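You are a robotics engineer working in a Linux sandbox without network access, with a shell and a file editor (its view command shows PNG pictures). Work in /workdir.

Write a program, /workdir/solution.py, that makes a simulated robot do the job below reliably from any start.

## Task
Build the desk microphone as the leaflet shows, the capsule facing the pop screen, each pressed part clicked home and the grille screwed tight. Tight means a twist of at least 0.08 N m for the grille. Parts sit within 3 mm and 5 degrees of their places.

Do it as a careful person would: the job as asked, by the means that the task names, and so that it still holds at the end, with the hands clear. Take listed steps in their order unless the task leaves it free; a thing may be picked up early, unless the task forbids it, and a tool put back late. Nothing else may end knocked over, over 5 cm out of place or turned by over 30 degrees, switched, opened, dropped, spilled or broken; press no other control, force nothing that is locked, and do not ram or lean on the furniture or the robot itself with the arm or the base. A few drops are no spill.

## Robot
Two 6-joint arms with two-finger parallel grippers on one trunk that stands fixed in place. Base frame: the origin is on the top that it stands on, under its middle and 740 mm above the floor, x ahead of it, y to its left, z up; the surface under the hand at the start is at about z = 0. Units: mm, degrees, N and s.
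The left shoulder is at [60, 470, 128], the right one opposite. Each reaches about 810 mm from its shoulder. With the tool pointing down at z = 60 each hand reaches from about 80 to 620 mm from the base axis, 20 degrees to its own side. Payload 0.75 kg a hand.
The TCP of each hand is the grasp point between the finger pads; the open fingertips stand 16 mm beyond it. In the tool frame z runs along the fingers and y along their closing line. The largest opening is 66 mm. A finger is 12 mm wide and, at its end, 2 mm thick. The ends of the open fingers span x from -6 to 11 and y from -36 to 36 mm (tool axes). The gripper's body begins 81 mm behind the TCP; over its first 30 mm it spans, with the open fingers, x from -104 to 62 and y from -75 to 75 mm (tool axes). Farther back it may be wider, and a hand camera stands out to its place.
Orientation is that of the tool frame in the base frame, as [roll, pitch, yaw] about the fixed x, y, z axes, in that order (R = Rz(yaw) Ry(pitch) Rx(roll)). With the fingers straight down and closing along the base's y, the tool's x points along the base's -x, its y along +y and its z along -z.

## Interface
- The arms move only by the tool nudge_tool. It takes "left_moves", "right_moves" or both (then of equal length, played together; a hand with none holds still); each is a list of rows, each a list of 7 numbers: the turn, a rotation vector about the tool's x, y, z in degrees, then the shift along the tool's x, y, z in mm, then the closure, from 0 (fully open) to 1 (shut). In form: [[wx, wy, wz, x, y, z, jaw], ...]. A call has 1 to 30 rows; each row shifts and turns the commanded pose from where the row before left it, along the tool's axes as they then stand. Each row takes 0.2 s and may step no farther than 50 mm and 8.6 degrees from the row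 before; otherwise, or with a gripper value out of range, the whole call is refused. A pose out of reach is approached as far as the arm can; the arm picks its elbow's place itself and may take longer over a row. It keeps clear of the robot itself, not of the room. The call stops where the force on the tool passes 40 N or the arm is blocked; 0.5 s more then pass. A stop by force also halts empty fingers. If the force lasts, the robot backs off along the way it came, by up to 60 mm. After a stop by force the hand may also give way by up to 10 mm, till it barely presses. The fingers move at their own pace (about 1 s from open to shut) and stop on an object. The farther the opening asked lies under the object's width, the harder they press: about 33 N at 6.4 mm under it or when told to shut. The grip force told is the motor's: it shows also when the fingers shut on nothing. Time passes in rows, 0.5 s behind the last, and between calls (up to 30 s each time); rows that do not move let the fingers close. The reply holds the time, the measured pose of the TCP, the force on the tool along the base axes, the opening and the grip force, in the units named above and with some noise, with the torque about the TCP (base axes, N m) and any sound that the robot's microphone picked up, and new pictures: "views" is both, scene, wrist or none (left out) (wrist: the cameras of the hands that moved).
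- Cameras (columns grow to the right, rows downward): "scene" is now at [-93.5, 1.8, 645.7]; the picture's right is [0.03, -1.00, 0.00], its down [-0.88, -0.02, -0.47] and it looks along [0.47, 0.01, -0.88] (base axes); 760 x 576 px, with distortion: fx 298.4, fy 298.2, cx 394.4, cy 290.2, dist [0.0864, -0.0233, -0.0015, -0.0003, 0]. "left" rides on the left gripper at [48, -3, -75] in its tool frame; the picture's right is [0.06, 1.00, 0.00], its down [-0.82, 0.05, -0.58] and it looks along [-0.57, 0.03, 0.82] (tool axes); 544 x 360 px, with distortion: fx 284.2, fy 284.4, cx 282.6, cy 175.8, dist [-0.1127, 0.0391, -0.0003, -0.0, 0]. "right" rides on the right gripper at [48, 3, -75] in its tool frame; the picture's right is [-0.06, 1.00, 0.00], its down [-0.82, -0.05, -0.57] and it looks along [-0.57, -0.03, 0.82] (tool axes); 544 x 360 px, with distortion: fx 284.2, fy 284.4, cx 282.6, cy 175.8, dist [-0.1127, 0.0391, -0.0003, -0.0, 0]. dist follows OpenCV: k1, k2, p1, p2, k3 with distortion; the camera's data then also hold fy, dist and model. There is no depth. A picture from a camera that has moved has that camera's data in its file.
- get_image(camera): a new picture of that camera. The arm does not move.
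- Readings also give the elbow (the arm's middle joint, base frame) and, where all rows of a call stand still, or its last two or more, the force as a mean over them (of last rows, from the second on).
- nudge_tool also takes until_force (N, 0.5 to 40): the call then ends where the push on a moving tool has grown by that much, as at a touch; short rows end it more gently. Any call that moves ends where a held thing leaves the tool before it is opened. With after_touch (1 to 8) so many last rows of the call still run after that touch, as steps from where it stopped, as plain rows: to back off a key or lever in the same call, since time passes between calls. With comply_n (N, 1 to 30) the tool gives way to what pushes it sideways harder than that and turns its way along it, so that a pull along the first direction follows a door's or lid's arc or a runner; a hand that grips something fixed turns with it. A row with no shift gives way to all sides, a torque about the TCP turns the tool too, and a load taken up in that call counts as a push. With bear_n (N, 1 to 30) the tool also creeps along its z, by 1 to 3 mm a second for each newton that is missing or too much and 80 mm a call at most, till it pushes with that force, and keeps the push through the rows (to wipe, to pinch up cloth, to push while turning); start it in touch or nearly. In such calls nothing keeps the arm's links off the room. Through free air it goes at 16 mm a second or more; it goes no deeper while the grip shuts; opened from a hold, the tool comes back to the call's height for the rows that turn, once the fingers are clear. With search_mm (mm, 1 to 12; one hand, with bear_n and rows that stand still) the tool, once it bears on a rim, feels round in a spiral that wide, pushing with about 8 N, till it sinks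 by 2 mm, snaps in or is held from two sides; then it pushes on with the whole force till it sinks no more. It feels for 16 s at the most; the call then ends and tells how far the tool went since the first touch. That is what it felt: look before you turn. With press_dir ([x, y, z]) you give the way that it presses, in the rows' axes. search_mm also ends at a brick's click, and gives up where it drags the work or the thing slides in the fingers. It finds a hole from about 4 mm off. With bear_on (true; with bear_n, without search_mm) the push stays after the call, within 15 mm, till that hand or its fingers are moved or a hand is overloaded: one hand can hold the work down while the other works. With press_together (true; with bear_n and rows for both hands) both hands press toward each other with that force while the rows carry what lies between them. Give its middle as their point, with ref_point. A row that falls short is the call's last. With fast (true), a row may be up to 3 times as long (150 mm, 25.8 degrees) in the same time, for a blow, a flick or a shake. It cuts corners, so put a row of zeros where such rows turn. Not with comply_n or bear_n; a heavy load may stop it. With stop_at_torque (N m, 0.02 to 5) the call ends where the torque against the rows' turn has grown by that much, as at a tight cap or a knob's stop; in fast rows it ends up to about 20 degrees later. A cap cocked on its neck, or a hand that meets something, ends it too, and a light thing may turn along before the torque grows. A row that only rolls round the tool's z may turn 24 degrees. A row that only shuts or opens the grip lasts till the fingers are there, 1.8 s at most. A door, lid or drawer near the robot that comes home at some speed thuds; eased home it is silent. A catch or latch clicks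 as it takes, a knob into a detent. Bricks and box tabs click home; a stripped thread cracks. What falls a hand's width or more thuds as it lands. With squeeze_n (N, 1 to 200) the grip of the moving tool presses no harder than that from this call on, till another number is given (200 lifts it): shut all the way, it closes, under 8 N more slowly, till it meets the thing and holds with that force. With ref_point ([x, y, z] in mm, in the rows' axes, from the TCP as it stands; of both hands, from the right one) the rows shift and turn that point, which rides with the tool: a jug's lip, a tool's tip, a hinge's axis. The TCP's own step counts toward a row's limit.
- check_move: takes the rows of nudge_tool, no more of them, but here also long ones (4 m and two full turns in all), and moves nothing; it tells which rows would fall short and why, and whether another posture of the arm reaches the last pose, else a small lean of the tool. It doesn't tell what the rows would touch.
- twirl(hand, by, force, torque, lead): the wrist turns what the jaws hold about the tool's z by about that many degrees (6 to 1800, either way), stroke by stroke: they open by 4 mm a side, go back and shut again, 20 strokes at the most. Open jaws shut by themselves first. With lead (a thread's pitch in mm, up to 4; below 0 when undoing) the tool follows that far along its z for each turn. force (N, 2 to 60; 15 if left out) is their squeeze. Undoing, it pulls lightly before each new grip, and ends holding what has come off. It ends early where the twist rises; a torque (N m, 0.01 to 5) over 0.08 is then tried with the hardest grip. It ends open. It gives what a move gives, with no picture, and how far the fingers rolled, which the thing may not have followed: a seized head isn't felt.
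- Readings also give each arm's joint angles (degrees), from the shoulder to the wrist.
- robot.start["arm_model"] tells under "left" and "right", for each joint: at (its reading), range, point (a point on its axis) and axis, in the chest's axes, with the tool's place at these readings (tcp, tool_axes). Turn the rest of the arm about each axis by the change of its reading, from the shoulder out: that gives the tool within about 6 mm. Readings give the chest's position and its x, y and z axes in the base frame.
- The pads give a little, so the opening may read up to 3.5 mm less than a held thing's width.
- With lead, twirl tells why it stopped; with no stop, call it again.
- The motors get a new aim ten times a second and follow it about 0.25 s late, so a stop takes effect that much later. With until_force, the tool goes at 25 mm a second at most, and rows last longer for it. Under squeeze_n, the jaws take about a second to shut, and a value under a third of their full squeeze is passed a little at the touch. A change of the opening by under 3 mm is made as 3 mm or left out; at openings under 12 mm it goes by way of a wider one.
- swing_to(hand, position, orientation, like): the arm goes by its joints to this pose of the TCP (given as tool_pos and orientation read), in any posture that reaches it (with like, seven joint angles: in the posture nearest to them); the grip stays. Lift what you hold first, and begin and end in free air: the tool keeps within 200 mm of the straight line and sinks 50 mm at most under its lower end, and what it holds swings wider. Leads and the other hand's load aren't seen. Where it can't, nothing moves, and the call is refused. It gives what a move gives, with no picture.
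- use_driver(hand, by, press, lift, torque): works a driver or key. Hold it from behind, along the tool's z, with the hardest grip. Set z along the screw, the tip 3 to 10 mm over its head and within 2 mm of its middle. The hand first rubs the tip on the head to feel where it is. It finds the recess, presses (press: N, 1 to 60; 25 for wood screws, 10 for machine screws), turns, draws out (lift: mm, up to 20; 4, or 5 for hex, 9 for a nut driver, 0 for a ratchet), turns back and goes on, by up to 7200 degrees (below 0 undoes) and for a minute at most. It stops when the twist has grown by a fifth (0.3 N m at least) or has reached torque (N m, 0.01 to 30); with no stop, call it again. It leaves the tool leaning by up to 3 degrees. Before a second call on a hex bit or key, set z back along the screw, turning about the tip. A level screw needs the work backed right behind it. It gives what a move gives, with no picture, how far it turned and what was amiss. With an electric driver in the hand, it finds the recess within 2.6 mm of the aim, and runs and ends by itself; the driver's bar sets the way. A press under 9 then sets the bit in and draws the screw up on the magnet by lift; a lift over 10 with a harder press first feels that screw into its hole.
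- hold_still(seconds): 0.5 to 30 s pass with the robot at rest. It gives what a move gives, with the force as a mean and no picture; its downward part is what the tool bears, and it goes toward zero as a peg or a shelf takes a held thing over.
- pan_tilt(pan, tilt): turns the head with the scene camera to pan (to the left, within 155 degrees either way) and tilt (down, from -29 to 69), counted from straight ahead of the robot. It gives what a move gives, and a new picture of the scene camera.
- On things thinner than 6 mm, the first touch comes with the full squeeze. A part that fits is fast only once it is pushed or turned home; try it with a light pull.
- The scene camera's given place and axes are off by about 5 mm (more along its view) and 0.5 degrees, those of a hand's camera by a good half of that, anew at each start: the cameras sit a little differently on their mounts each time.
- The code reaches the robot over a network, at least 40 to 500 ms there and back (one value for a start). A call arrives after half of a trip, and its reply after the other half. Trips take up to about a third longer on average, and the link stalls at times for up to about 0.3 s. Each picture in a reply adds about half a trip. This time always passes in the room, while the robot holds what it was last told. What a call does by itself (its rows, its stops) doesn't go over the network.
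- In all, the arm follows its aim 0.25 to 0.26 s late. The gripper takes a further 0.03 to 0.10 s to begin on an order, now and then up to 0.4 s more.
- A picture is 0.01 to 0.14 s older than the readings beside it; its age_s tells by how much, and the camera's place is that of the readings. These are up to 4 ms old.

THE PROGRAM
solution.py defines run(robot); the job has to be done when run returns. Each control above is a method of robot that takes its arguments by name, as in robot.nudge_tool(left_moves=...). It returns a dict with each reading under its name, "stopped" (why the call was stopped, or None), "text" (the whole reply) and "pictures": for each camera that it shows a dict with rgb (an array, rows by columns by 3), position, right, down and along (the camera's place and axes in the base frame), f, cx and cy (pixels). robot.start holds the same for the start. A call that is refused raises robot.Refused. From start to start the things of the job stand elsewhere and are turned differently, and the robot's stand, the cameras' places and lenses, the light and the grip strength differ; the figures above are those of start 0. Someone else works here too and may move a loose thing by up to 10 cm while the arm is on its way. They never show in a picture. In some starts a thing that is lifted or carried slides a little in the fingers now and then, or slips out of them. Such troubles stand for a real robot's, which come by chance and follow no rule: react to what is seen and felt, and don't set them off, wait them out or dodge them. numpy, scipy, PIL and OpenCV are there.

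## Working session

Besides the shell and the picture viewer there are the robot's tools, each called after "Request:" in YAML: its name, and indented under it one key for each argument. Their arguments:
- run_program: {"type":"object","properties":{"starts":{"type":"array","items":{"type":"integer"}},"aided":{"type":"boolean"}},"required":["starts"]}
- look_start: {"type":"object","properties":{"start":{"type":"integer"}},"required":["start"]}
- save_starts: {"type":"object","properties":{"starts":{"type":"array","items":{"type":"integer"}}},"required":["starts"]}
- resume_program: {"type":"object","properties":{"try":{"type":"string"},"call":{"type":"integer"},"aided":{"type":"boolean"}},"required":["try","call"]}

Start 0 reads:
time: 0.0
left_tool_pos: [333.5, 475.1, 304.1]
left_orientation: [179.8, -0.5, -179.9]
left_contact_force: [-0.2, -0.3, 0.3]
left_moment: [-0.04, 0.02, 0.01]
left_opening: 66.0
left_grasp_force: 0.1
left_joint angles: [-1.0, -14.3, 0.0, 90.7, -0.2, 104.1, -1.0]
left_elbow: [44.2, 470.0, 433.1]
right_tool_pos: [396.3, -470.3, 204.7]
right_orientation: [-179.9, -0.5, 179.9]
right_contact_force: [0.3, 0.0, -0.2]
right_moment: [0.01, 0.01, 0.03]
right_opening: 66.0
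right_grasp_force: 0.0
right_joint angles: [0.0, -3.8, 0.0, 99.0, -0.1, 85.4, 0.1]
right_elbow: [98.9, -470.0, 430.9]
chest position: [-0.2, -0.0, 128.1]
chest axes: [[1.0, 0.0, 0.0], [0.0, 1.0, 0.0], [0.0, 0.0, 1.0]]
head pan, tilt: [1.5, 61.8]
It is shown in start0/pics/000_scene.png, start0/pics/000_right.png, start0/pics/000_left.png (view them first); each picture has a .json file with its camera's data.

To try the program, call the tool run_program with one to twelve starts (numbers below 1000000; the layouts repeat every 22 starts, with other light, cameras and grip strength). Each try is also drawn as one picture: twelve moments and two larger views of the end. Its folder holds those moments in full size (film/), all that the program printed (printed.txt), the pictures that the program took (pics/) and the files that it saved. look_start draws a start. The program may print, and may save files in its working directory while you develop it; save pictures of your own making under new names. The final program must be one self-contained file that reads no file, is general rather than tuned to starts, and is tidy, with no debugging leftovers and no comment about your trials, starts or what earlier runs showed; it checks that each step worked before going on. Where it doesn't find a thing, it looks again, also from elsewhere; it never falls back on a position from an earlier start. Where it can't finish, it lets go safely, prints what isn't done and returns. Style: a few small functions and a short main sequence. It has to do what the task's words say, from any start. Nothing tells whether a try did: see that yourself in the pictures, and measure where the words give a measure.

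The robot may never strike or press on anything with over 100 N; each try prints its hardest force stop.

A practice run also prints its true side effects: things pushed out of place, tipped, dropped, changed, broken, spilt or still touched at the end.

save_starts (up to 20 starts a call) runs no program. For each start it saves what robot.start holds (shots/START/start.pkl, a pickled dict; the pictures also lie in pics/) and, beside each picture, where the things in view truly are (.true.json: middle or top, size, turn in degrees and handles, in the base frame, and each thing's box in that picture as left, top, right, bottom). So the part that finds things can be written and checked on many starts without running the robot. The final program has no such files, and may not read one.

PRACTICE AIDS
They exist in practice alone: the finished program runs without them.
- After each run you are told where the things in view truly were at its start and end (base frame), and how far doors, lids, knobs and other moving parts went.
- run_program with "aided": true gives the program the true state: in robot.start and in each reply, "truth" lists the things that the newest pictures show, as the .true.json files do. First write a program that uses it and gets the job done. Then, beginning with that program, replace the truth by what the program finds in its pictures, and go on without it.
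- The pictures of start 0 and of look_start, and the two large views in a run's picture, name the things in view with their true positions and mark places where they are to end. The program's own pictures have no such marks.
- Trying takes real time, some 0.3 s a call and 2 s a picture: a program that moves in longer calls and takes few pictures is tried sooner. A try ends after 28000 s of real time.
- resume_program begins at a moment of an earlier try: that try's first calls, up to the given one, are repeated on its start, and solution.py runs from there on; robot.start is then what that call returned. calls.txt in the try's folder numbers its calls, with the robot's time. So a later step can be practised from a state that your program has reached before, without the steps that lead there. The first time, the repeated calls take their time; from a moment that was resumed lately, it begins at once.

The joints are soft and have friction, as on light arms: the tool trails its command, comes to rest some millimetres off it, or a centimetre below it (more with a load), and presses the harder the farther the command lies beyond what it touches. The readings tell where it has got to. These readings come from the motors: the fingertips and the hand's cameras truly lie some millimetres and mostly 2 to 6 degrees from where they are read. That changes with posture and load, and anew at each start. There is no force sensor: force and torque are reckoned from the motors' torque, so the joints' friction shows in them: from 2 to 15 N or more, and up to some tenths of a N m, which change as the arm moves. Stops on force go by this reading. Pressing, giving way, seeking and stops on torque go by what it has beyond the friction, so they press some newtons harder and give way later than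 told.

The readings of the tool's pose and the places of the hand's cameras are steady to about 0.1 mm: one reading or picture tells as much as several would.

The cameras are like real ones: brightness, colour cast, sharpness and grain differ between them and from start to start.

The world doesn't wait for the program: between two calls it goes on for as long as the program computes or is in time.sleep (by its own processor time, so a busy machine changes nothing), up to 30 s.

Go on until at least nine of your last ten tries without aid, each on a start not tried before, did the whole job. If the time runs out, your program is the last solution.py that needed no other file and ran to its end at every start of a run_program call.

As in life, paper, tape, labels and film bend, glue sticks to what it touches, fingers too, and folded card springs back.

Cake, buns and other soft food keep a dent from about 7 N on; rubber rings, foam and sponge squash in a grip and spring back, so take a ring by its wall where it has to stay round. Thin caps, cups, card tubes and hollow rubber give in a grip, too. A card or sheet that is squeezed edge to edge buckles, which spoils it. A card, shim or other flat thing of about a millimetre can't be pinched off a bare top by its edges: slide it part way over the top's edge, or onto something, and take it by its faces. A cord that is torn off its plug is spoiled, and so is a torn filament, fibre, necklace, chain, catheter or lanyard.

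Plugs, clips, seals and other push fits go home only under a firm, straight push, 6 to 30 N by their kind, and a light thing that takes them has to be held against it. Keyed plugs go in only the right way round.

```bash
cd /workdir; ls -laR . | head -50; cat start0/pics/*.json; nproc; free -g; python3 -V
```

```text
.:
total 16
drwxr-xr-x  4 agent agent 4096 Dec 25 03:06 .
drwxr-xr-x 22 root  root  4096 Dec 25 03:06 ..
drwxr-xr-x  2 agent agent 4096 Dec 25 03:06 pics
drwxr-xr-x  3 agent agent 4096 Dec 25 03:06 start0

./pics:
total 8
drwxr-xr-x 2 agent agent 4096 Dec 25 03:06 .
drwxr-xr-x 4 agent agent 4096 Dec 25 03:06 ..

./start0:
total 12
drwxr-xr-x 3 agent agent 4096 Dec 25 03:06 .
drwxr-xr-x 4 agent agent 4096 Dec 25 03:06 ..
drwxr-xr-x 2 agent agent 4096 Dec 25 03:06 pics

./start0/pics:
total 944
drwxr-xr-x 2 agent agent   4096 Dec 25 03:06 .
drwxr-xr-x 3 agent agent   4096 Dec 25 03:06 ..
-rw-r--r-- 1 agent agent    272 Jan  1  1970 000_left.json
-rw-r--r-- 1 agent agent 180906 Jan  1  1970 000_left.png
-rw-r--r-- 1 agent agent    272 Jan  1  1970 000_right.json
-rw-r--r-- 1 agent agent 266349 Jan  1  1970 000_right.png
-rw-r--r-- 1 agent agent    273 Jan  1  1970 000_scene.json
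-rw-r--r-- 1 agent agent 490689 Jan  1  1970 000_scene.png
{"position": [286.8, 471.1, 379.6], "right": [-0.0605, 0.9981, 0.0033], "down": [0.8209, 0.0479, 0.5689], "along": [0.5677, 0.0372, -0.8224], "f": 284.2, "cx": 282.6, "cy": 175.8, "fy": 284.4, "dist": [-0.1127, 0.0391, -0.0003, -0.0, 0], "model": "radial", "age_s": 0.023}{"position": [349.1, -466.0, 278.4], "right": [0.0629, 0.9981, -0.002], "down": [0.821, -0.0506, 0.5686], "along": [0.5673, -0.0375, -0.8226], "f": 284.2, "cx": 282.6, "cy": 175.8, "fy": 284.4, "dist": [-0.1127, 0.0391, -0.0003, -0.0, 0], "model": "radial", "age_s": 0.02}{"position": [-93.5, 1.8, 645.7], "right": [0.0263, -0.9997, 0.0], "down": [-0.8812, -0.0232, -0.4721], "along": [0.4719, 0.0124, -0.8815], "f": 298.4, "cx": 394.4, "cy": 290.2, "fy": 298.2, "dist": [0.0864, -0.0233, -0.0015, -0.0003, 0], "model": "radial", "age_s": 0.046}2
               total        used        free      shared  buff/cache   available
Mem:               3           0           3           0           0           3
Swap:              0           0           0
Python 3.13.15
```

View /workdir/start0/pics/000_scene.png

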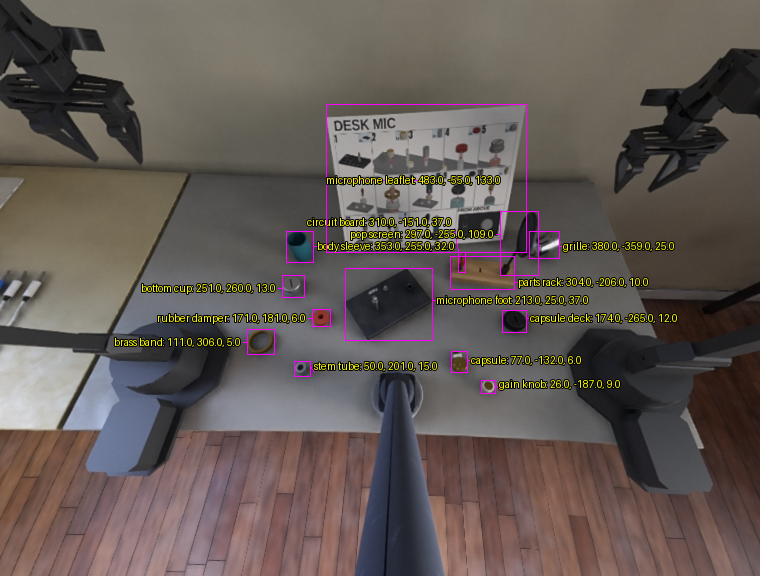

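View /workdir/start0/pics/000_right.png

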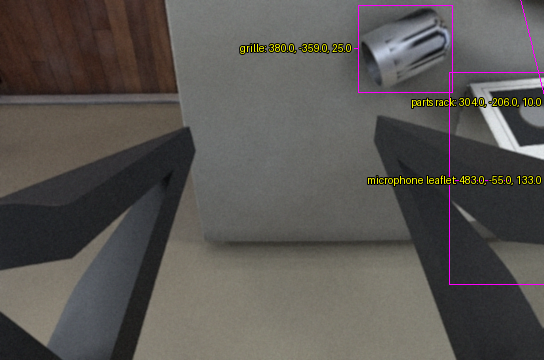

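View /workdir/start0/pics/000_left.png

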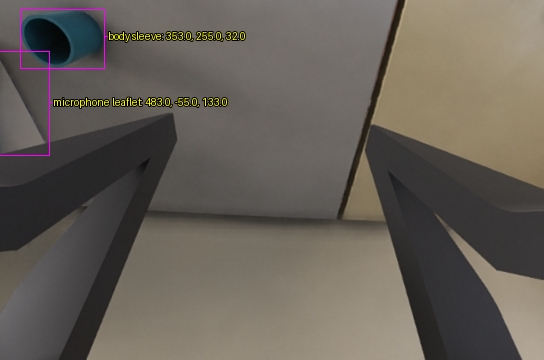

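Request:
save_starts:
  starts: [0,1,2,3,4,5,6,7,8,9,10,11,12,13,14,15,16,17,18,19]

```text
shots/0: start.pkl, pics/000_scene.true.json, pics/000_right.true.json, pics/000_left.true.json
shots/1: start.pkl, pics/000_scene.true.json, pics/000_right.true.json, pics/000_left.true.json
shots/2: start.pkl, pics/000_scene.true.json, pics/000_right.true.json, pics/000_left.true.json
shots/3: start.pkl, pics/000_scene.true.json, pics/000_right.true.json, pics/000_left.true.json
shots/4: start.pkl, pics/000_scene.true.json, pics/000_right.true.json, pics/000_left.true.json
shots/5: start.pkl, pics/000_scene.true.json, pics/000_right.true.json, pics/000_left.true.json
shots/6: start.pkl, pics/000_scene.true.json, pics/000_right.true.json, pics/000_left.true.json
shots/7: start.pkl, pics/000_scene.true.json, pics/000_right.true.json, pics/000_left.true.json
shots/8: start.pkl, pics/000_scene.true.json, pics/000_right.true.json, pics/000_left.true.json
shots/9: start.pkl, pics/000_scene.true.json, pics/000_right.true.json, pics/000_left.true.json
shots/10: start.pkl, pics/000_scene.true.json, pics/000_right.true.json, pics/000_left.true.json
shots/11: start.pkl, pics/000_scene.true.json, pics/000_right.true.json, pics/000_left.true.json
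shots/12: start.pkl, pics/000_scene.true.json, pics/000_right.true.json, pics/000_left.true.json
shots/13: start.pkl, pics/000_scene.true.json, pics/000_right.true.json, pics/000_left.true.json
shots/14: start.pkl, pics/000_scene.true.json, pics/000_right.true.json, pics/000_left.true.json
shots/15: start.pkl, pics/000_scene.true.json, pics/000_right.true.json, pics/000_left.true.json
shots/16: start.pkl, pics/000_scene.true.json, pics/000_right.true.json, pics/000_left.true.json
shots/17: start.pkl, pics/000_scene.true.json, pics/000_right.true.json, pics/000_left.true.json
shots/18: start.pkl, pics/000_scene.true.json, pics/000_right.true.json, pics/000_left.true.json
shots/19: start.pkl, pics/000_scene.true.json, pics/000_right.true.json, pics/000_left.true.json
```

Request:
look_start:
  start: 1

```text
time: 0.0
left_tool_pos: [307.7, 409.0, 353.4]
left_orientation: [179.9, -0.3, 179.9]
left_contact_force: [0.7, 0.4, -0.6]
left_moment: [0.0, -0.01, 0.03]
left_opening: 65.9
left_grasp_force: 0.1
left_joint angles: [13.8, -14.7, 0.0, 81.2, 0.0, 113.9, 13.7]
left_elbow: [41.9, 473.9, 433.0]
right_tool_pos: [396.2, -469.4, 204.8]
right_orientation: [179.9, -0.5, -179.9]
right_contact_force: [0.6, 0.8, 0.5]
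right_moment: [0.01, 0.0, 0.0]
right_opening: 65.9
right_grasp_force: 0.1
right_joint angles: [0.0, -3.8, 0.0, 99.0, 0.1, 85.4, -0.1]
right_elbow: [99.0, -469.8, 431.1]
chest position: [-0.0, -0.0, 127.9]
chest axes: [[1.0, 0.0, 0.0], [0.0, 1.0, 0.0], [0.0, 0.0, 1.0]]
head pan, tilt: [-5.2, 68.8]
pictures: runs/002_start1/pics/000_scene.png, runs/002_start1/pics/000_right.png, runs/002_start1/pics/000_left.png
```

```bash
cd /workdir; cat shots/0/pics/000_scene.true.json; echo; cat shots/1/pics/000_scene.true.json; python3 -c "
import pickle
d=pickle.load(open('shots/0/start.pkl','rb'))
for k,v in d.items():
    if k=='pictures':
        for c,p in v.items(): print(c,{a:(b.shape if a=='rgb' else b) for a,b in p.items()})
    else: print(k,v)
"; pip list 2>/dev/null
```

```text
{"time_s": 0.0, "things": [{"name": "microphone foot", "centre": [213.0, 25.0, 37.0], "size": [180.0, 110.0, 74.0], "yaw": 124.0, "tilt": 0, "foot_top_z": [0.0, 74.0], "box": [345, 268, 432, 340]}, {"name": "stem tube", "centre": [50.0, 201.0, 15.0], "size": [22.0, 22.0, 29.0], "yaw": 50.0, "tilt": 0, "foot_top_z": [0.0, 29.0], "box": [294, 361, 310, 376]}, {"name": "rubber damper", "centre": [171.0, 181.0, 6.0], "size": [38.0, 38.0, 12.0], "yaw": -154.0, "tilt": 0, "foot_top_z": [0.0, 12.0], "box": [312, 309, 330, 326]}, {"name": "brass band", "centre": [111.0, 306.0, 5.0], "size": [53.0, 53.0, 10.0], "yaw": 46.0, "tilt": 0, "foot_top_z": [0.0, 10.0], "box": [247, 329, 274, 354]}, {"name": "body sleeve", "centre": [353.0, 255.0, 32.0], "size": [50.0, 50.0, 63.0], "yaw": 2.0, "tilt": 0, "foot_top_z": [0.0, 63.0], "box": [286, 231, 313, 262]}, {"name": "gain knob", "centre": [26.0, -187.0, 9.0], "size": [23.0, 23.0, 17.0], "yaw": 173.0, "tilt": 0, "foot_top_z": [0.0, 17.0], "box": [481, 380, 495,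 393]}, {"name": "bottom cup", "centre": [251.0, 260.0, 13.0], "size": [50.0, 50.0, 26.0], "yaw": 110.0, "tilt": 0, "foot_top_z": [0.0, 26.0], "box": [282, 275, 304, 297]}, {"name": "circuit board", "centre": [310.0, -151.0, 37.0], "size": [12.0, 26.0, 62.0], "yaw": -97.0, "tilt": 0, "foot_top_z": [6.0, 69.0], "box": [458, 252, 465, 272]}, {"name": "capsule deck", "centre": [174.0, -265.0, 12.0], "size": [50.0, 50.0, 24.0], "yaw": 108.0, "tilt": 0, "foot_top_z": [0.0, 24.0], "box": [502, 310, 526, 332]}, {"name": "capsule", "centre": [77.0, -132.0, 6.0], "size": [12.0, 32.0, 45.0], "yaw": -169.0, "tilt": 90, "foot_top_z": [0.0, 12.0], "box": [451, 351, 467, 372]}, {"name": "grille", "centre": [380.0, -359.0, 25.0], "size": [50.0, 50.0, 65.0], "yaw": 118.0, "tilt": 90, "foot_top_z": [0.0, 50.0], "box": [529, 231, 559, 258]}, {"name": "pop screen", "centre": [297.0, -255.0, 109.0], "size": [14.0, 93.0, 206.0], "yaw": -97.0, "tilt": 0, "foot_top_z": [6.0, 212.0], "box": [500, 211, 538, 275]}, {"name": "parts rack", "centre": [304.0, -206.0, 10.0], "size": [150.0, 60.0, 20.0], "yaw": -97.0, "tilt": 0, "foot_top_z": [0.0, 20.0], "box": [450, 256, 514, 289]}, {"name": "microphone leaflet", "centre": [483.0, -55.0, 133.0], "size": [420.0, 193.0, 265.0], "yaw": -83.0, "tilt": 0, "foot_top_z": [0.0, 265.0], "box": [326, 104, 526, 252]}]}
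{"time_s": 0.0, "things": [{"name": "microphone foot", "centre": [212.0, 55.0, 37.0], "size": [180.0, 110.0, 74.0], "yaw": 43.0, "tilt": 0, "foot_top_z": [0.0, 74.0], "box": [301, 223, 399, 310]}, {"name": "stem tube", "centre": [298.0, 278.0, 15.0], "size": [22.0, 22.0, 29.0], "yaw": 143.0, "tilt": 0, "foot_top_z": [0.0, 29.0], "box": [233, 227, 250, 244]}, {"name": "rubber damper", "centre": [135.0, 333.0, 6.0], "size": [38.0, 38.0, 12.0], "yaw": 132.0, "tilt": 0, "foot_top_z": [0.0, 12.0], "box": [196, 302, 220, 323]}, {"name": "brass band", "centre": [194.0, 214.0, 5.0], "size": [53.0, 53.0, 10.0], "yaw": 45.0, "tilt": 0, "foot_top_z": [0.0, 10.0], "box": [258, 267, 287, 292]}, {"name": "body sleeve", "centre": [4.0, 144.0, 32.0], "size": [50.0, 50.0, 63.0], "yaw": 9.0, "tilt": 0, "foot_top_z": [0.0, 63.0], "box": [283, 350, 322, 385]}, {"name": "gain knob", "centre": [-8.0, -228.0, 9.0], "size": [23.0, 23.0, 17.0], "yaw": -128.0, "tilt": 0, "foot_top_z": [0.0, 17.0], "box": [499, 350, 514, 364]}, {"name": "bottom cup", "centre": [106.0, 224.0, 13.0], "size": [50.0, 50.0, 26.0], "yaw": 67.0, "tilt": 0, "foot_top_z": [0.0, 26.0], "box": [250, 308, 280, 335]}, {"name": "circuit board", "centre": [320.0, -236.0, 37.0], "size": [12.0, 26.0, 62.0], "yaw": -114.0, "tilt": 0, "foot_top_z": [6.0, 69.0], "box": [476, 188, 487, 212]}, {"name": "capsule deck", "centre": [340.0, -131.0, 12.0], "size": [50.0, 50.0, 24.0], "yaw": -20.0, "tilt": 0, "foot_top_z": [0.0, 24.0], "box": [419, 195, 441, 217]}, {"name": "capsule", "centre": [66.0, -120.0, 6.0], "size": [12.0, 32.0, 45.0], "yaw": -60.0, "tilt": 90, "foot_top_z": [0.0, 12.0], "box": [432, 314, 454, 333]}, {"name": "grille", "centre": [162.0, -178.0, 25.0], "size": [50.0, 50.0, 65.0], "yaw": 78.0, "tilt": 90, "foot_top_z": [0.0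, 50.0], "box": [448, 260, 484, 288]}, {"name": "pop screen", "centre": [279.0, -332.0, 109.0], "size": [14.0, 93.0, 206.0], "yaw": -114.0, "tilt": 0, "foot_top_z": [6.0, 212.0], "box": [524, 141, 576, 222]}, {"name": "parts rack", "centre": [299.0, -287.0, 10.0], "size": [150.0, 60.0, 20.0], "yaw": -114.0, "tilt": 0, "foot_top_z": [0.0, 20.0], "box": [465, 193, 541, 239]}]}stopped None
text time: 0.0
left_tool_pos: [333.5, 475.1, 304.1]
left_orientation: [179.8, -0.5, -179.9]
left_contact_force: [-0.2, -0.3, 0.3]
left_moment: [-0.04, 0.02, 0.01]
left_opening: 66.0
left_grasp_force: 0.1
left_joint angles: [-1.0, -14.3, 0.0, 90.7, -0.2, 104.1, -1.0]
left_elbow: [44.2, 470.0, 433.1]
right_tool_pos: [396.3, -470.3, 204.7]
right_orientation: [-179.9, -0.5, 179.9]
right_contact_force: [0.3, 0.0, -0.2]
right_moment: [0.01, 0.01, 0.03]
right_opening: 66.0
right_grasp_force: 0.0
right_joint angles: [0.0, -3.8, 0.0, 99.0, -0.1, 85.4, 0.1]
right_elbow: [98.9, -470.0, 430.9]
chest position: [-0.2, -0.0, 128.1]
chest axes: [[1.0, 0.0, 0.0], [0.0, 1.0, 0.0], [0.0, 0.0, 1.0]]
head pan, tilt: [1.5, 61.8]
time 0.0
left_tool_pos [333.5, 475.1, 304.1]
left_orientation [179.8, -0.5, -179.9]
left_contact_force [-0.2, -0.3, 0.3]
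left_moment [-0.04, 0.02, 0.01]
left_opening 66.0
left_grasp_force 0.1
left_joint angles [-1.0, -14.3, 0.0, 90.7, -0.2, 104.1, -1.0]
left_elbow [44.2, 470.0, 433.1]
right_tool_pos [396.3, -470.3, 204.7]
right_orientation [-179.9, -0.5, 179.9]
right_contact_force [0.3, 0.0, -0.2]
right_moment [0.01, 0.01, 0.03]
right_opening 66.0
right_grasp_force 0.0
right_joint angles [0.0, -3.8, 0.0, 99.0, -0.1, 85.4, 0.1]
right_elbow [98.9, -470.0, 430.9]
chest position [-0.2, -0.0, 128.1]
chest axes [[1.0, 0.0, 0.0], [0.0, 1.0, 0.0], [0.0, 0.0, 1.0]]
head pan, tilt [1.5, 61.8]
scene {'position': array([-93.5,   1.8, 645.7]), 'right': array([ 0.0263, -0.9997,  0.    ]), 'down': array([-0.8812, -0.0232, -0.4721]), 'along': array([ 0.4719,  0.0124, -0.8815]), 'f': 298.4, 'cx': 394.4, 'cy': 290.2, 'fy': 298.2, 'dist': array([ 0.0864, -0.0233, -0.0015, -0.0003,  0.    ]), 'model': 'radial', 'age_s': 0.046, 'rgb': (576, 760, 3)}
right {'position': array([ 349.1, -466. ,  278.4]), 'right': array([ 0.0629,  0.9981, -0.002 ]), 'down': array([ 0.821 , -0.0506,  0.5686]), 'along': array([ 0.5673, -0.0375, -0.8226]), 'f': 284.2, 'cx': 282.6, 'cy': 175.8, 'fy': 284.4, 'dist': array([-0.1127,  0.0391, -0.0003, -0.    ,  0.    ]), 'model': 'radial', 'age_s': 0.02, 'rgb': (360, 544, 3)}
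left {'position': array([286.8, 471.1, 379.6]), 'right': array([-0.0605,  0.9981,  0.0033]), 'down': array([0.8209, 0.0479, 0.5689]), 'along': array([ 0.5677,  0.0372, -0.8224]), 'f': 284.2, 'cx': 282.6, 'cy': 175.8, 'fy': 284.4, 'dist': array([-0.1127,  0.0391, -0.0003, -0.    ,  0.    ]), 'model': 'radial', 'age_s': 0.023, 'rgb': (360, 544, 3)}
arm_model {'left': {'at': [-0.95, -14.25, 0.0, 90.68, -0.17, 104.1, -0.97], 'range': [[-175.0, 175.0], [-104.0, 70.0], [0.0, 0.0], [2.0, 178.0], [-175.0, 175.0], [-105.0, 126.0], [-175.0, 175.0]], 'point': [[60.0, 470.0, -48.0], [60.0, 470.0, 0.0], [60.0, 470.0, 0.0], [43.9, 469.7, 305.5], [238.3, 473.0, 352.4], [335.4, 474.6, 375.9], [334.5, 474.9, 271.1]], 'axis': [[0.0, 0.0, -1.0], [-0.0166, 0.9999, 0.0], [0.0, 0.0, 0.0], [-0.0166, 0.9999, 0.0], [-0.9719, -0.0161, -0.2347], [-0.0173, 0.9998, 0.0029], [0.0092, -0.0027, 1.0]], 'slides': [False, False, False, False, False, False, False], 'tcp': [333.7, 475.1, 176.1], 'tool_axes': [[-1.0, -0.0013, 0.0084], [-0.0012, 1.0, 0.0027], [-0.0084, 0.0027, -1.0]]}, 'right': {'at': [-0.01, -3.84, 0.0, 98.99, -0.11, 85.4, 0.1], 'range': [[-175.0, 175.0], [-104.0, 70.0], [0.0, 0.0], [2.0, 178.0], [-175.0, 175.0], [-105.0, 126.0], [-175.0, 175.0]], 'point': [[60.0, -470.0, -48.0], [60.0, -470.0, 0.0], [60.0, -470.0, 0.0], [99.3, -470.0, 303.3], [298.5, -470.0, 285.4], [398.1, -470.0, 276.4], [397.1, -470.2, 171.7]], 'axis': [[0.0, 0.0, 1.0], [0.0001, 1.0, 0.0], [0.0, 0.0, 0.0], [0.0001, 1.0, 0.0], [0.996, -0.0001, -0.0898], [0.0, 1.0, -0.0019], [-0.0096, -0.0019, -1.0]], 'slides': [False, False, False, False, False, False, False], 'tcp': [396.3, -470.4, 76.7], 'tool_axes': [[-1.0, 0.0025, 0.0088], [0.0025, 1.0, -0.0019], [-0.0088, -0.0019, -1.0]]}}
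```

View /workdir/runs/002_start1/pics/000_scene.png

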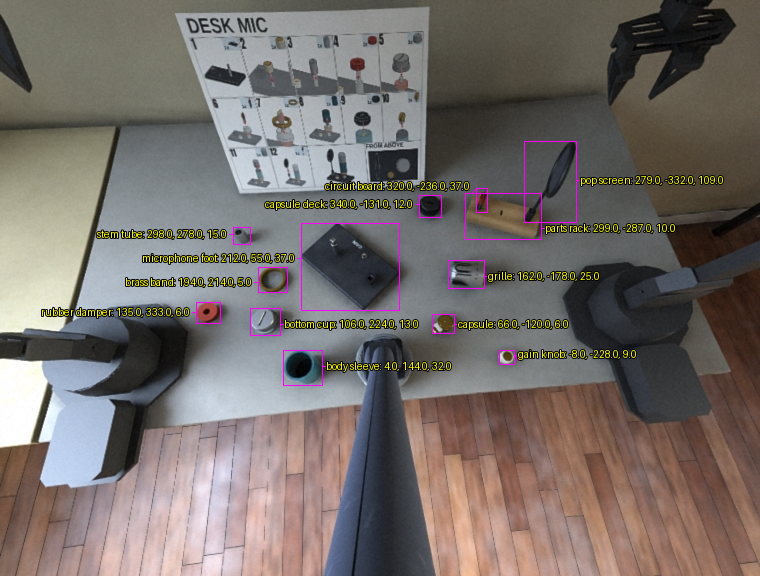

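Request:
save_starts:
  starts: [20,21,22,23,24,25,26,27,28,29,30,31,32,33,34,35,36,37,38,39]

```text
shots/20: start.pkl, pics/000_scene.true.json, pics/000_right.true.json, pics/000_left.true.json
shots/21: start.pkl, pics/000_scene.true.json, pics/000_right.true.json, pics/000_left.true.json
shots/22: start.pkl, pics/000_scene.true.json, pics/000_right.true.json, pics/000_left.true.json
shots/23: start.pkl, pics/000_scene.true.json, pics/000_right.true.json, pics/000_left.true.json
shots/24: start.pkl, pics/000_scene.true.json, pics/000_right.true.json, pics/000_left.true.json
shots/25: start.pkl, pics/000_scene.true.json, pics/000_right.true.json, pics/000_left.true.json
shots/26: start.pkl, pics/000_scene.true.json, pics/000_right.true.json, pics/000_left.true.json
shots/27: start.pkl, pics/000_scene.true.json, pics/000_right.true.json, pics/000_left.true.json
shots/28: start.pkl, pics/000_scene.true.json, pics/000_right.true.json, pics/000_left.true.json
shots/29: start.pkl, pics/000_scene.true.json, pics/000_right.true.json, pics/000_left.true.json
shots/30: start.pkl, pics/000_scene.true.json, pics/000_right.true.json, pics/000_left.true.json
shots/31: start.pkl, pics/000_scene.true.json, pics/000_right.true.json, pics/000_left.true.json
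shots/32: start.pkl, pics/000_scene.true.json, pics/000_right.true.json, pics/000_left.true.json
shots/33: start.pkl, pics/000_scene.true.json, pics/000_right.true.json, pics/000_left.true.json
shots/34: start.pkl, pics/000_scene.true.json, pics/000_right.true.json, pics/000_left.true.json
shots/35: start.pkl, pics/000_scene.true.json, pics/000_right.true.json, pics/000_left.true.json
shots/36: start.pkl, pics/000_scene.true.json, pics/000_right.true.json, pics/000_left.true.json
shots/37: start.pkl, pics/000_scene.true.json, pics/000_right.true.json, pics/000_left.true.json
shots/38: start.pkl, pics/000_scene.true.json, pics/000_right.true.json, pics/000_left.true.json
shots/39: start.pkl, pics/000_scene.true.json, pics/000_right.true.json, pics/000_left.true.json
```

```bash
cd /workdir; mkdir -p tmp; cat > tmp/mont.py <<'E'
import pickle,cv2,numpy as np,sys
def mont(ids,name):
    ims=[]
    for i in ids:
        d=pickle.load(open(f'shots/{i}/start.pkl','rb'))
        im=d['pictures']['scene']['rgb'][:,:,::-1].copy()
        cv2.putText(im,str(i),(10,30),0,1,(0,255,255),2)
        ims.append(im)
    rows=[np.hstack(ims[k:k+2]) for k in range(0,len(ims),2)]
    cv2.imwrite(name,np.vstack(rows))
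mont([2,3,4,5],'tmp/m1.png')
mont([6,7,8,9],'tmp/m2.png')
E
python3 tmp/mont.py
python3 - <<'E'
import json,pickle
for i in range(20):
    t=json.load(open(f'/workdir/shots/{i}/pics/000_scene.true.json'))
    d=pickle.load(open(f'/workdir/shots/{i}/start.pkl','rb'))
    print(i,d['head pan, tilt'],d['left_tool_pos'],d['right_tool_pos'],d['pictures']['scene']['position'],d['arm_model']['left']['point'][1], d['chest position'])
    print('   ',' '.join(f"{x['name'].split()[-1]}:{int(x['centre'][0])},{int(x['centre'][1])},{int(x['centre'][2])}/{int(x['yaw'])}/{x['tilt']}" for x in t['things']))
E
```

```text
0 [1.5, 61.8] [333.5, 475.1, 304.1] [396.3, -470.3, 204.7] [-93.5   1.8 645.7] [60.0, 470.0, 0.0] [-0.2, -0.0, 128.1]
    foot:213,25,37/124/0 tube:50,201,15/50/0 damper:171,181,6/-154/0 band:111,306,5/46/0 sleeve:353,255,32/2/0 knob:26,-187,9/173/0 cup:251,260,13/110/0 board:310,-151,37/-97/0 deck:174,-265,12/108/0 capsule:77,-132,6/-169/90 grille:380,-359,25/118/90 screen:297,-255,109/-97/0 rack:304,-206,10/-97/0 leaflet:483,-55,133/-83/0
1 [-5.2, 68.8] [307.7, 409.0, 353.4] [396.2, -469.4, 204.8] [-103.1   -5.2  638.8] [60.0, 470.0, 0.0] [-0.0, -0.0, 127.9]
    foot:212,55,37/43/0 tube:298,278,15/143/0 damper:135,333,6/132/0 band:194,214,5/45/0 sleeve:4,144,32/9/0 knob:-8,-228,9/-128/0 cup:106,224,13/67/0 board:320,-236,37/-114/0 deck:340,-131,12/-20/0 capsule:66,-120,6/-60/90 grille:162,-178,25/78/90 screen:279,-332,109/-114/0 rack:299,-287,10/-114/0
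2 [-5.9, 63.0] [290.0, 204.3, 317.0] [282.0, -68.1, 289.6] [-95.6  -6.7 645. ] [60.0, 470.0, 0.0] [-0.0, 0.0, 127.9]
    foot:223,-43,37/-64/0 tube:130,208,15/-135/0 damper:66,215,6/34/0 band:148,142,5/110/0 sleeve:240,150,32/99/0 knob:91,-71,9/125/0 cup:83,338,13/100/0 board:191,-277,37/-59/0 deck:77,-172,12/61/0 capsule:202,-203,6/142/90 grille:420,-271,25/66/90 screen:245,-368,109/-59/0 leaflet:510,9,133/-91/0 rack:219,-325,10/-59/0
3 [-5.3, 68.8] [296.5, 194.7, 285.9] [341.0, -95.1, 223.3] [-103.1   -5.3  638.9] [60.0, 470.0, 0.0] [-0.0, 0.1, 127.9]
    foot:175,-56,37/-96/0 tube:50,319,15/-58/0 damper:30,163,6/54/0 band:134,247,5/54/0 sleeve:294,97,32/169/0 knob:-6,-308,9/-125/0 cup:139,106,13/-172/0 board:242,-234,37/-107/0 deck:305,-82,12/154/0 capsule:3,-119,6/173/90 grille:62,-245,25/12/90 screen:212,-335,109/-107/0 leaflet:480,25,133/-88/0 rack:226,-287,10/-107/0
4 [-9.1, 68.2] [343.5, 362.2, 290.7] [395.8, -470.4, 204.8] [-102.8   -9.2  639.3] [60.0, 470.0, 0.0] [0.0, 0.0, 128.0]
    foot:106,122,37/-1/0 tube:221,268,15/-178/0 damper:304,300,6/95/0 band:25,248,5/110/0 sleeve:289,134,32/129/0 knob:-10,-103,9/162/0 cup:312,53,13/-164/0 board:210,-264,37/-104/0 deck:63,-89,12/71/0 capsule:37,-266,6/54/90 grille:248,-173,25/105/90 screen:185,-366,109/-104/0 rack:197,-317,10/-104/0 leaflet:481,64,133/-91/0
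5 [-3.9, 62.7] [304.1, 183.0, 253.9] [325.1, -141.4, 249.5] [-95.1  -4.4 645.3] [60.0, 470.0, 0.0] [-0.2, 0.0, 128.0]
    foot:136,-16,37/-90/0 tube:315,-156,15/-103/0 damper:160,233,6/119/0 band:311,14,5/148/0 sleeve:307,134,32/1/0 knob:345,-249,9/95/0 cup:418,223,13/6/0 board:269,-235,37/-89/0 deck:236,-159,12/-174/0 capsule:5,-117,6/130/90 grille:156,-264,25/-115/90 screen:270,-340,109/-89/0 leaflet:478,-40,133/-90/0 rack:270,-290,10/-89/0
6 [13.8, 68.7] [396.0, 364.9, 225.6] [290.3, -5.9, 222.9] [-104.4   13.7  639. ] [60.0, 470.0, 0.0] [0.1, -0.0, 127.8]
    foot:157,103,37/-166/0 tube:132,-22,15/-78/0 damper:213,-271,6/-122/0 band:207,-110,5/173/0 sleeve:-38,-116,32/-166/0 knob:282,287,9/-132/0 cup:333,-145,13/169/0 board:-3,188,37/98/0 deck:-7,105,12/-89/0 capsule:256,408,6/20/90 grille:163,327,25/-179/90 screen:-17,292,109/98/0
7 [-11.8, 67.1] [367.5, 296.0, 225.8] [282.3, -68.1, 266.4] [-100.6  -12.4  637.5] [60.0, 470.0, 0.0] [-0.1, -0.0, 128.2]
    foot:154,-7,37/77/0 tube:178,152,15/-5/0 damper:336,63,6/-43/0 band:175,291,5/-104/0 sleeve:300,216,32/-3/0 knob:262,26,9/156/0 cup:27,165,13/-30/0 board:261,-187,37/-91/0 deck:163,-162,12/51/0 capsule:78,-305,6/-169/90 grille:-24,-106,25/66/90 screen:258,-292,109/-91/0 leaflet:495,11,133/-88/0 rack:259,-242,10/-91/0
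8 [-1.1, 68.8] [333.1, 404.8, 267.6] [396.0, -469.8, 204.1] [-102.8   -1.1  638.8] [60.0, 470.0, 0.0] [-0.0, 0.1, 128.0]
    foot:117,129,37/8/0 tube:261,130,15/100/0 damper:-24,243,6/-54/0 band:90,335,5/152/0 sleeve:172,-13,32/25/0 knob:-26,-321,9/171/0 cup:210,365,13/-121/0 board:110,-114,37/-103/0 deck:-19,-114,12/-116/0 capsule:248,-103,6/-5/90 grille:146,-329,25/-118/90 screen:86,-216,109/-103/0 leaflet:454,76,133/-87/0
9 [-9.3, 67.5] [334.0, 118.4, 223.7] [325.1, -141.3, 248.3] [-101.9   -9.6  640. ] [60.0, 470.0, 0.0] [-0.1, -0.1, 127.9]
    foot:148,-9,37/-104/0 tube:174,266,15/155/0 damper:17,184,6/-120/0 band:279,126,5/126/0 sleeve:307,-19,32/-59/0 knob:-13,-124,9/-104/0 cup:193,137,13/-79/0 board:213,-267,37/-105/0 deck:80,-283,12/160/0 capsule:338,-231,6/16/90 grille:220,-173,25/80/90 screen:185,-368,109/-105/0 leaflet:473,43,133/-91/0 rack:199,-320,10/-105/0
10 [-4.7, 62.5] [272.8, 376.1, 330.7] [396.2, -469.7, 204.5] [-94.8  -5.3 645.6] [60.0, 470.0, 0.0] [0.1, 0.2, 128.1]
    foot:203,110,37/-93/0 tube:68,-125,15/-117/0 damper:48,216,6/-127/0 band:87,319,5/-10/0 sleeve:313,206,32/-115/0 knob:38,70,9/116/0 cup:176,322,13/114/0 board:142,-113,37/-83/0 deck:298,-69,12/-17/0 capsule:250,-160,6/-52/90 grille:44,-244,25/88/90 screen:156,-217,109/-83/0 leaflet:471,93,133/-91/0 rack:150,-168,10/-83/0
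11 [-5.4, 55.8] [291.9, 200.9, 282.5] [343.6, -85.3, 222.3] [-87.1  -6.9 653.7] [60.0, 470.0, 0.0] [-0.0, 0.0, 127.9]
    foot:174,-52,37/-84/0 tube:221,83,15/-8/0 damper:161,225,6/34/0 band:343,258,5/48/0 sleeve:214,143,32/96/0 knob:76,-116,9/-167/0 cup:109,122,13/59/0 board:298,-244,37/-89/0 deck:306,130,12/-112/0 capsule:339,-114,6/12/90 grille:294,-19,25/-37/90 screen:301,-349,109/-89/0 leaflet:481,-13,133/-88/0 rack:299,-299,10/-89/0
12 [-3.7, 68.2] [377.0, 413.2, 248.6] [395.6, -470.2, 204.3] [-102.2   -3.7  639.4] [60.0, 470.0, 0.0] [-0.3, 0.0, 127.9]
    foot:175,66,37/-171/0 tube:302,33,15/-107/0 damper:338,253,6/21/0 band:198,182,5/-88/0 sleeve:180,318,32/-3/0 knob:257,-52,9/-81/0 cup:291,341,13/-96/0 board:202,-151,37/-83/0 deck:58,-269,12/-27/0 capsule:321,-61,6/176/90 grille:17,-178,25/-107/90 screen:215,-256,109/-83/0 leaflet:508,155,133/-90/0 rack:209,-206,10/-83/0
13 [4.4, 68.8] [306.7, 285.8, 332.0] [349.5, -59.1, 223.6] [-103.     4.3  638.9] [60.0, 470.0, 0.0] [-0.1, 0.1, 128.0]
    foot:172,7,37/-29/0 tube:88,-160,15/16/0 damper:149,342,6/71/0 band:21,179,5/-28/0 sleeve:325,25,32/172/0 knob:323,-235,9/-163/0 cup:141,190,13/-86/0 board:247,-148,37/-96/0 deck:27,-268,12/152/0 capsule:345,-118,6/-84/90 grille:377,-319,25/-146/90 screen:236,-253,109/-96/0 leaflet:493,-42,133/-88/0 rack:241,-203,10/-96/0
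14 [-4.6, 67.0] [296.5, 295.8, 331.2] [289.9, -11.7, 222.6] [-100.7   -4.8  640.6] [60.0, 470.0, 0.0] [-0.0, 0.0, 127.9]
    foot:181,30,37/-5/0 tube:47,-214,15/-55/0 damper:318,54,6/-116/0 band:38,198,5/-3/0 sleeve:273,189,32/-122/0 knob:112,-273,9/6/0 cup:227,376,13/130/0 board:263,-174,37/-107/0 deck:10,-122,12/-37/0 capsule:354,-199,6/100/90 grille:-19,-297,25/-30/90 screen:232,-274,109/-107/0 leaflet:507,28,133/-88/0 rack:247,-226,10/-107/0
15 [-13.3, 67.7] [284.9, 359.9, 330.5] [395.7, -469.8, 204.9] [-102.9  -13.5  639.9] [60.0, 470.0, 0.0] [0.0, -0.1, 128.0]
    foot:212,1,37/-95/0 tube:38,-91,15/-23/0 damper:312,157,6/-166/0 band:36,256,5/-18/0 sleeve:322,-34,32/-17/0 knob:44,-148,9/-9/0 cup:119,233,13/24/0 board:257,-211,37/-88/0 deck:371,-292,12/-84/0 capsule:140,-142,6/170/90 grille:11,-217,25/4/90 screen:260,-315,109/-88/0 rack:258,-265,10/-88/0
16 [1.8, 61.1] [356.3, 410.2, 302.4] [395.8, -469.5, 204.8] [-92.9   2.1 647.2] [60.0, 470.0, 0.0] [0.2, -0.0, 128.0]
    foot:186,-6,37/-86/0 tube:285,-54,15/-61/0 damper:300,18,6/67/0 band:199,183,5/-73/0 sleeve:123,141,32/-94/0 knob:286,-132,9/-128/0 cup:186,360,13/-123/0 board:289,-197,37/-106/0 deck:387,-403,12/37/0 capsule:0,-165,6/97/90 grille:107,-289,25/-96/90 screen:260,-298,109/-106/0 rack:274,-250,10/-106/0
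17 [10.3, 68.8] [308.9, 320.8, 286.7] [395.8, -469.6, 205.0] [-103.7   10.3  638.9] [60.0, 470.0, 0.0] [0.2, -0.0, 128.1]
    foot:219,0,37/88/0 tube:421,275,15/80/0 damper:93,163,6/114/0 band:202,365,5/-3/0 sleeve:242,194,32/-29/0 knob:-17,-228,9/101/0 cup:287,371,13/-137/0 board:270,-148,37/-67/0 deck:41,-136,12/90/0 capsule:33,-291,6/-33/90 grille:166,-242,25/-22/90 screen:310,-245,109/-67/0 rack:291,-199,10/-67/0 leaflet:482,-36,133/-92/0
18 [-6.0, 65.5] [278.8, 80.9, 271.7] [302.8, -183.3, 296.3] [-98.8  -6.5 642.2] [60.0, 470.0, 0.0] [-0.0, -0.1, 128.1]
    foot:165,-23,37/-85/0 tube:43,-100,15/119/0 damper:16,198,6/-138/0 band:200,125,5/-9/0 sleeve:110,149,32/-77/0 knob:306,-85,9/82/0 cup:215,261,13/-130/0 board:256,-182,37/-106/0 deck:102,-268,12/4/0 capsule:182,-406,6/128/90 grille:69,-176,25/10/90 screen:227,-283,109/-106/0 leaflet:488,33,133/-87/0 rack:240,-235,10/-106/0
19 [-5.8, 63.5] [309.7, 173.2, 269.1] [287.3, -42.3, 261.8] [-96.2  -6.5 644.4] [60.0, 470.0, 0.0] [0.0, -0.1, 128.0]
    foot:246,-22,37/-5/0 tube:220,203,15/77/0 damper:72,93,6/-179/0 band:65,260,5/-87/0 sleeve:156,326,32/-169/0 knob:180,-120,9/158/0 cup:229,121,13/29/0 board:94,-262,37/-56/0 deck:369,-337,12/-89/0 capsule:96,-172,6/50/90 grille:0,-129,25/166/90 screen:153,-349,109/-56/0 leaflet:483,-53,133/-91/0 rack:125,-308,10/-56/0
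```

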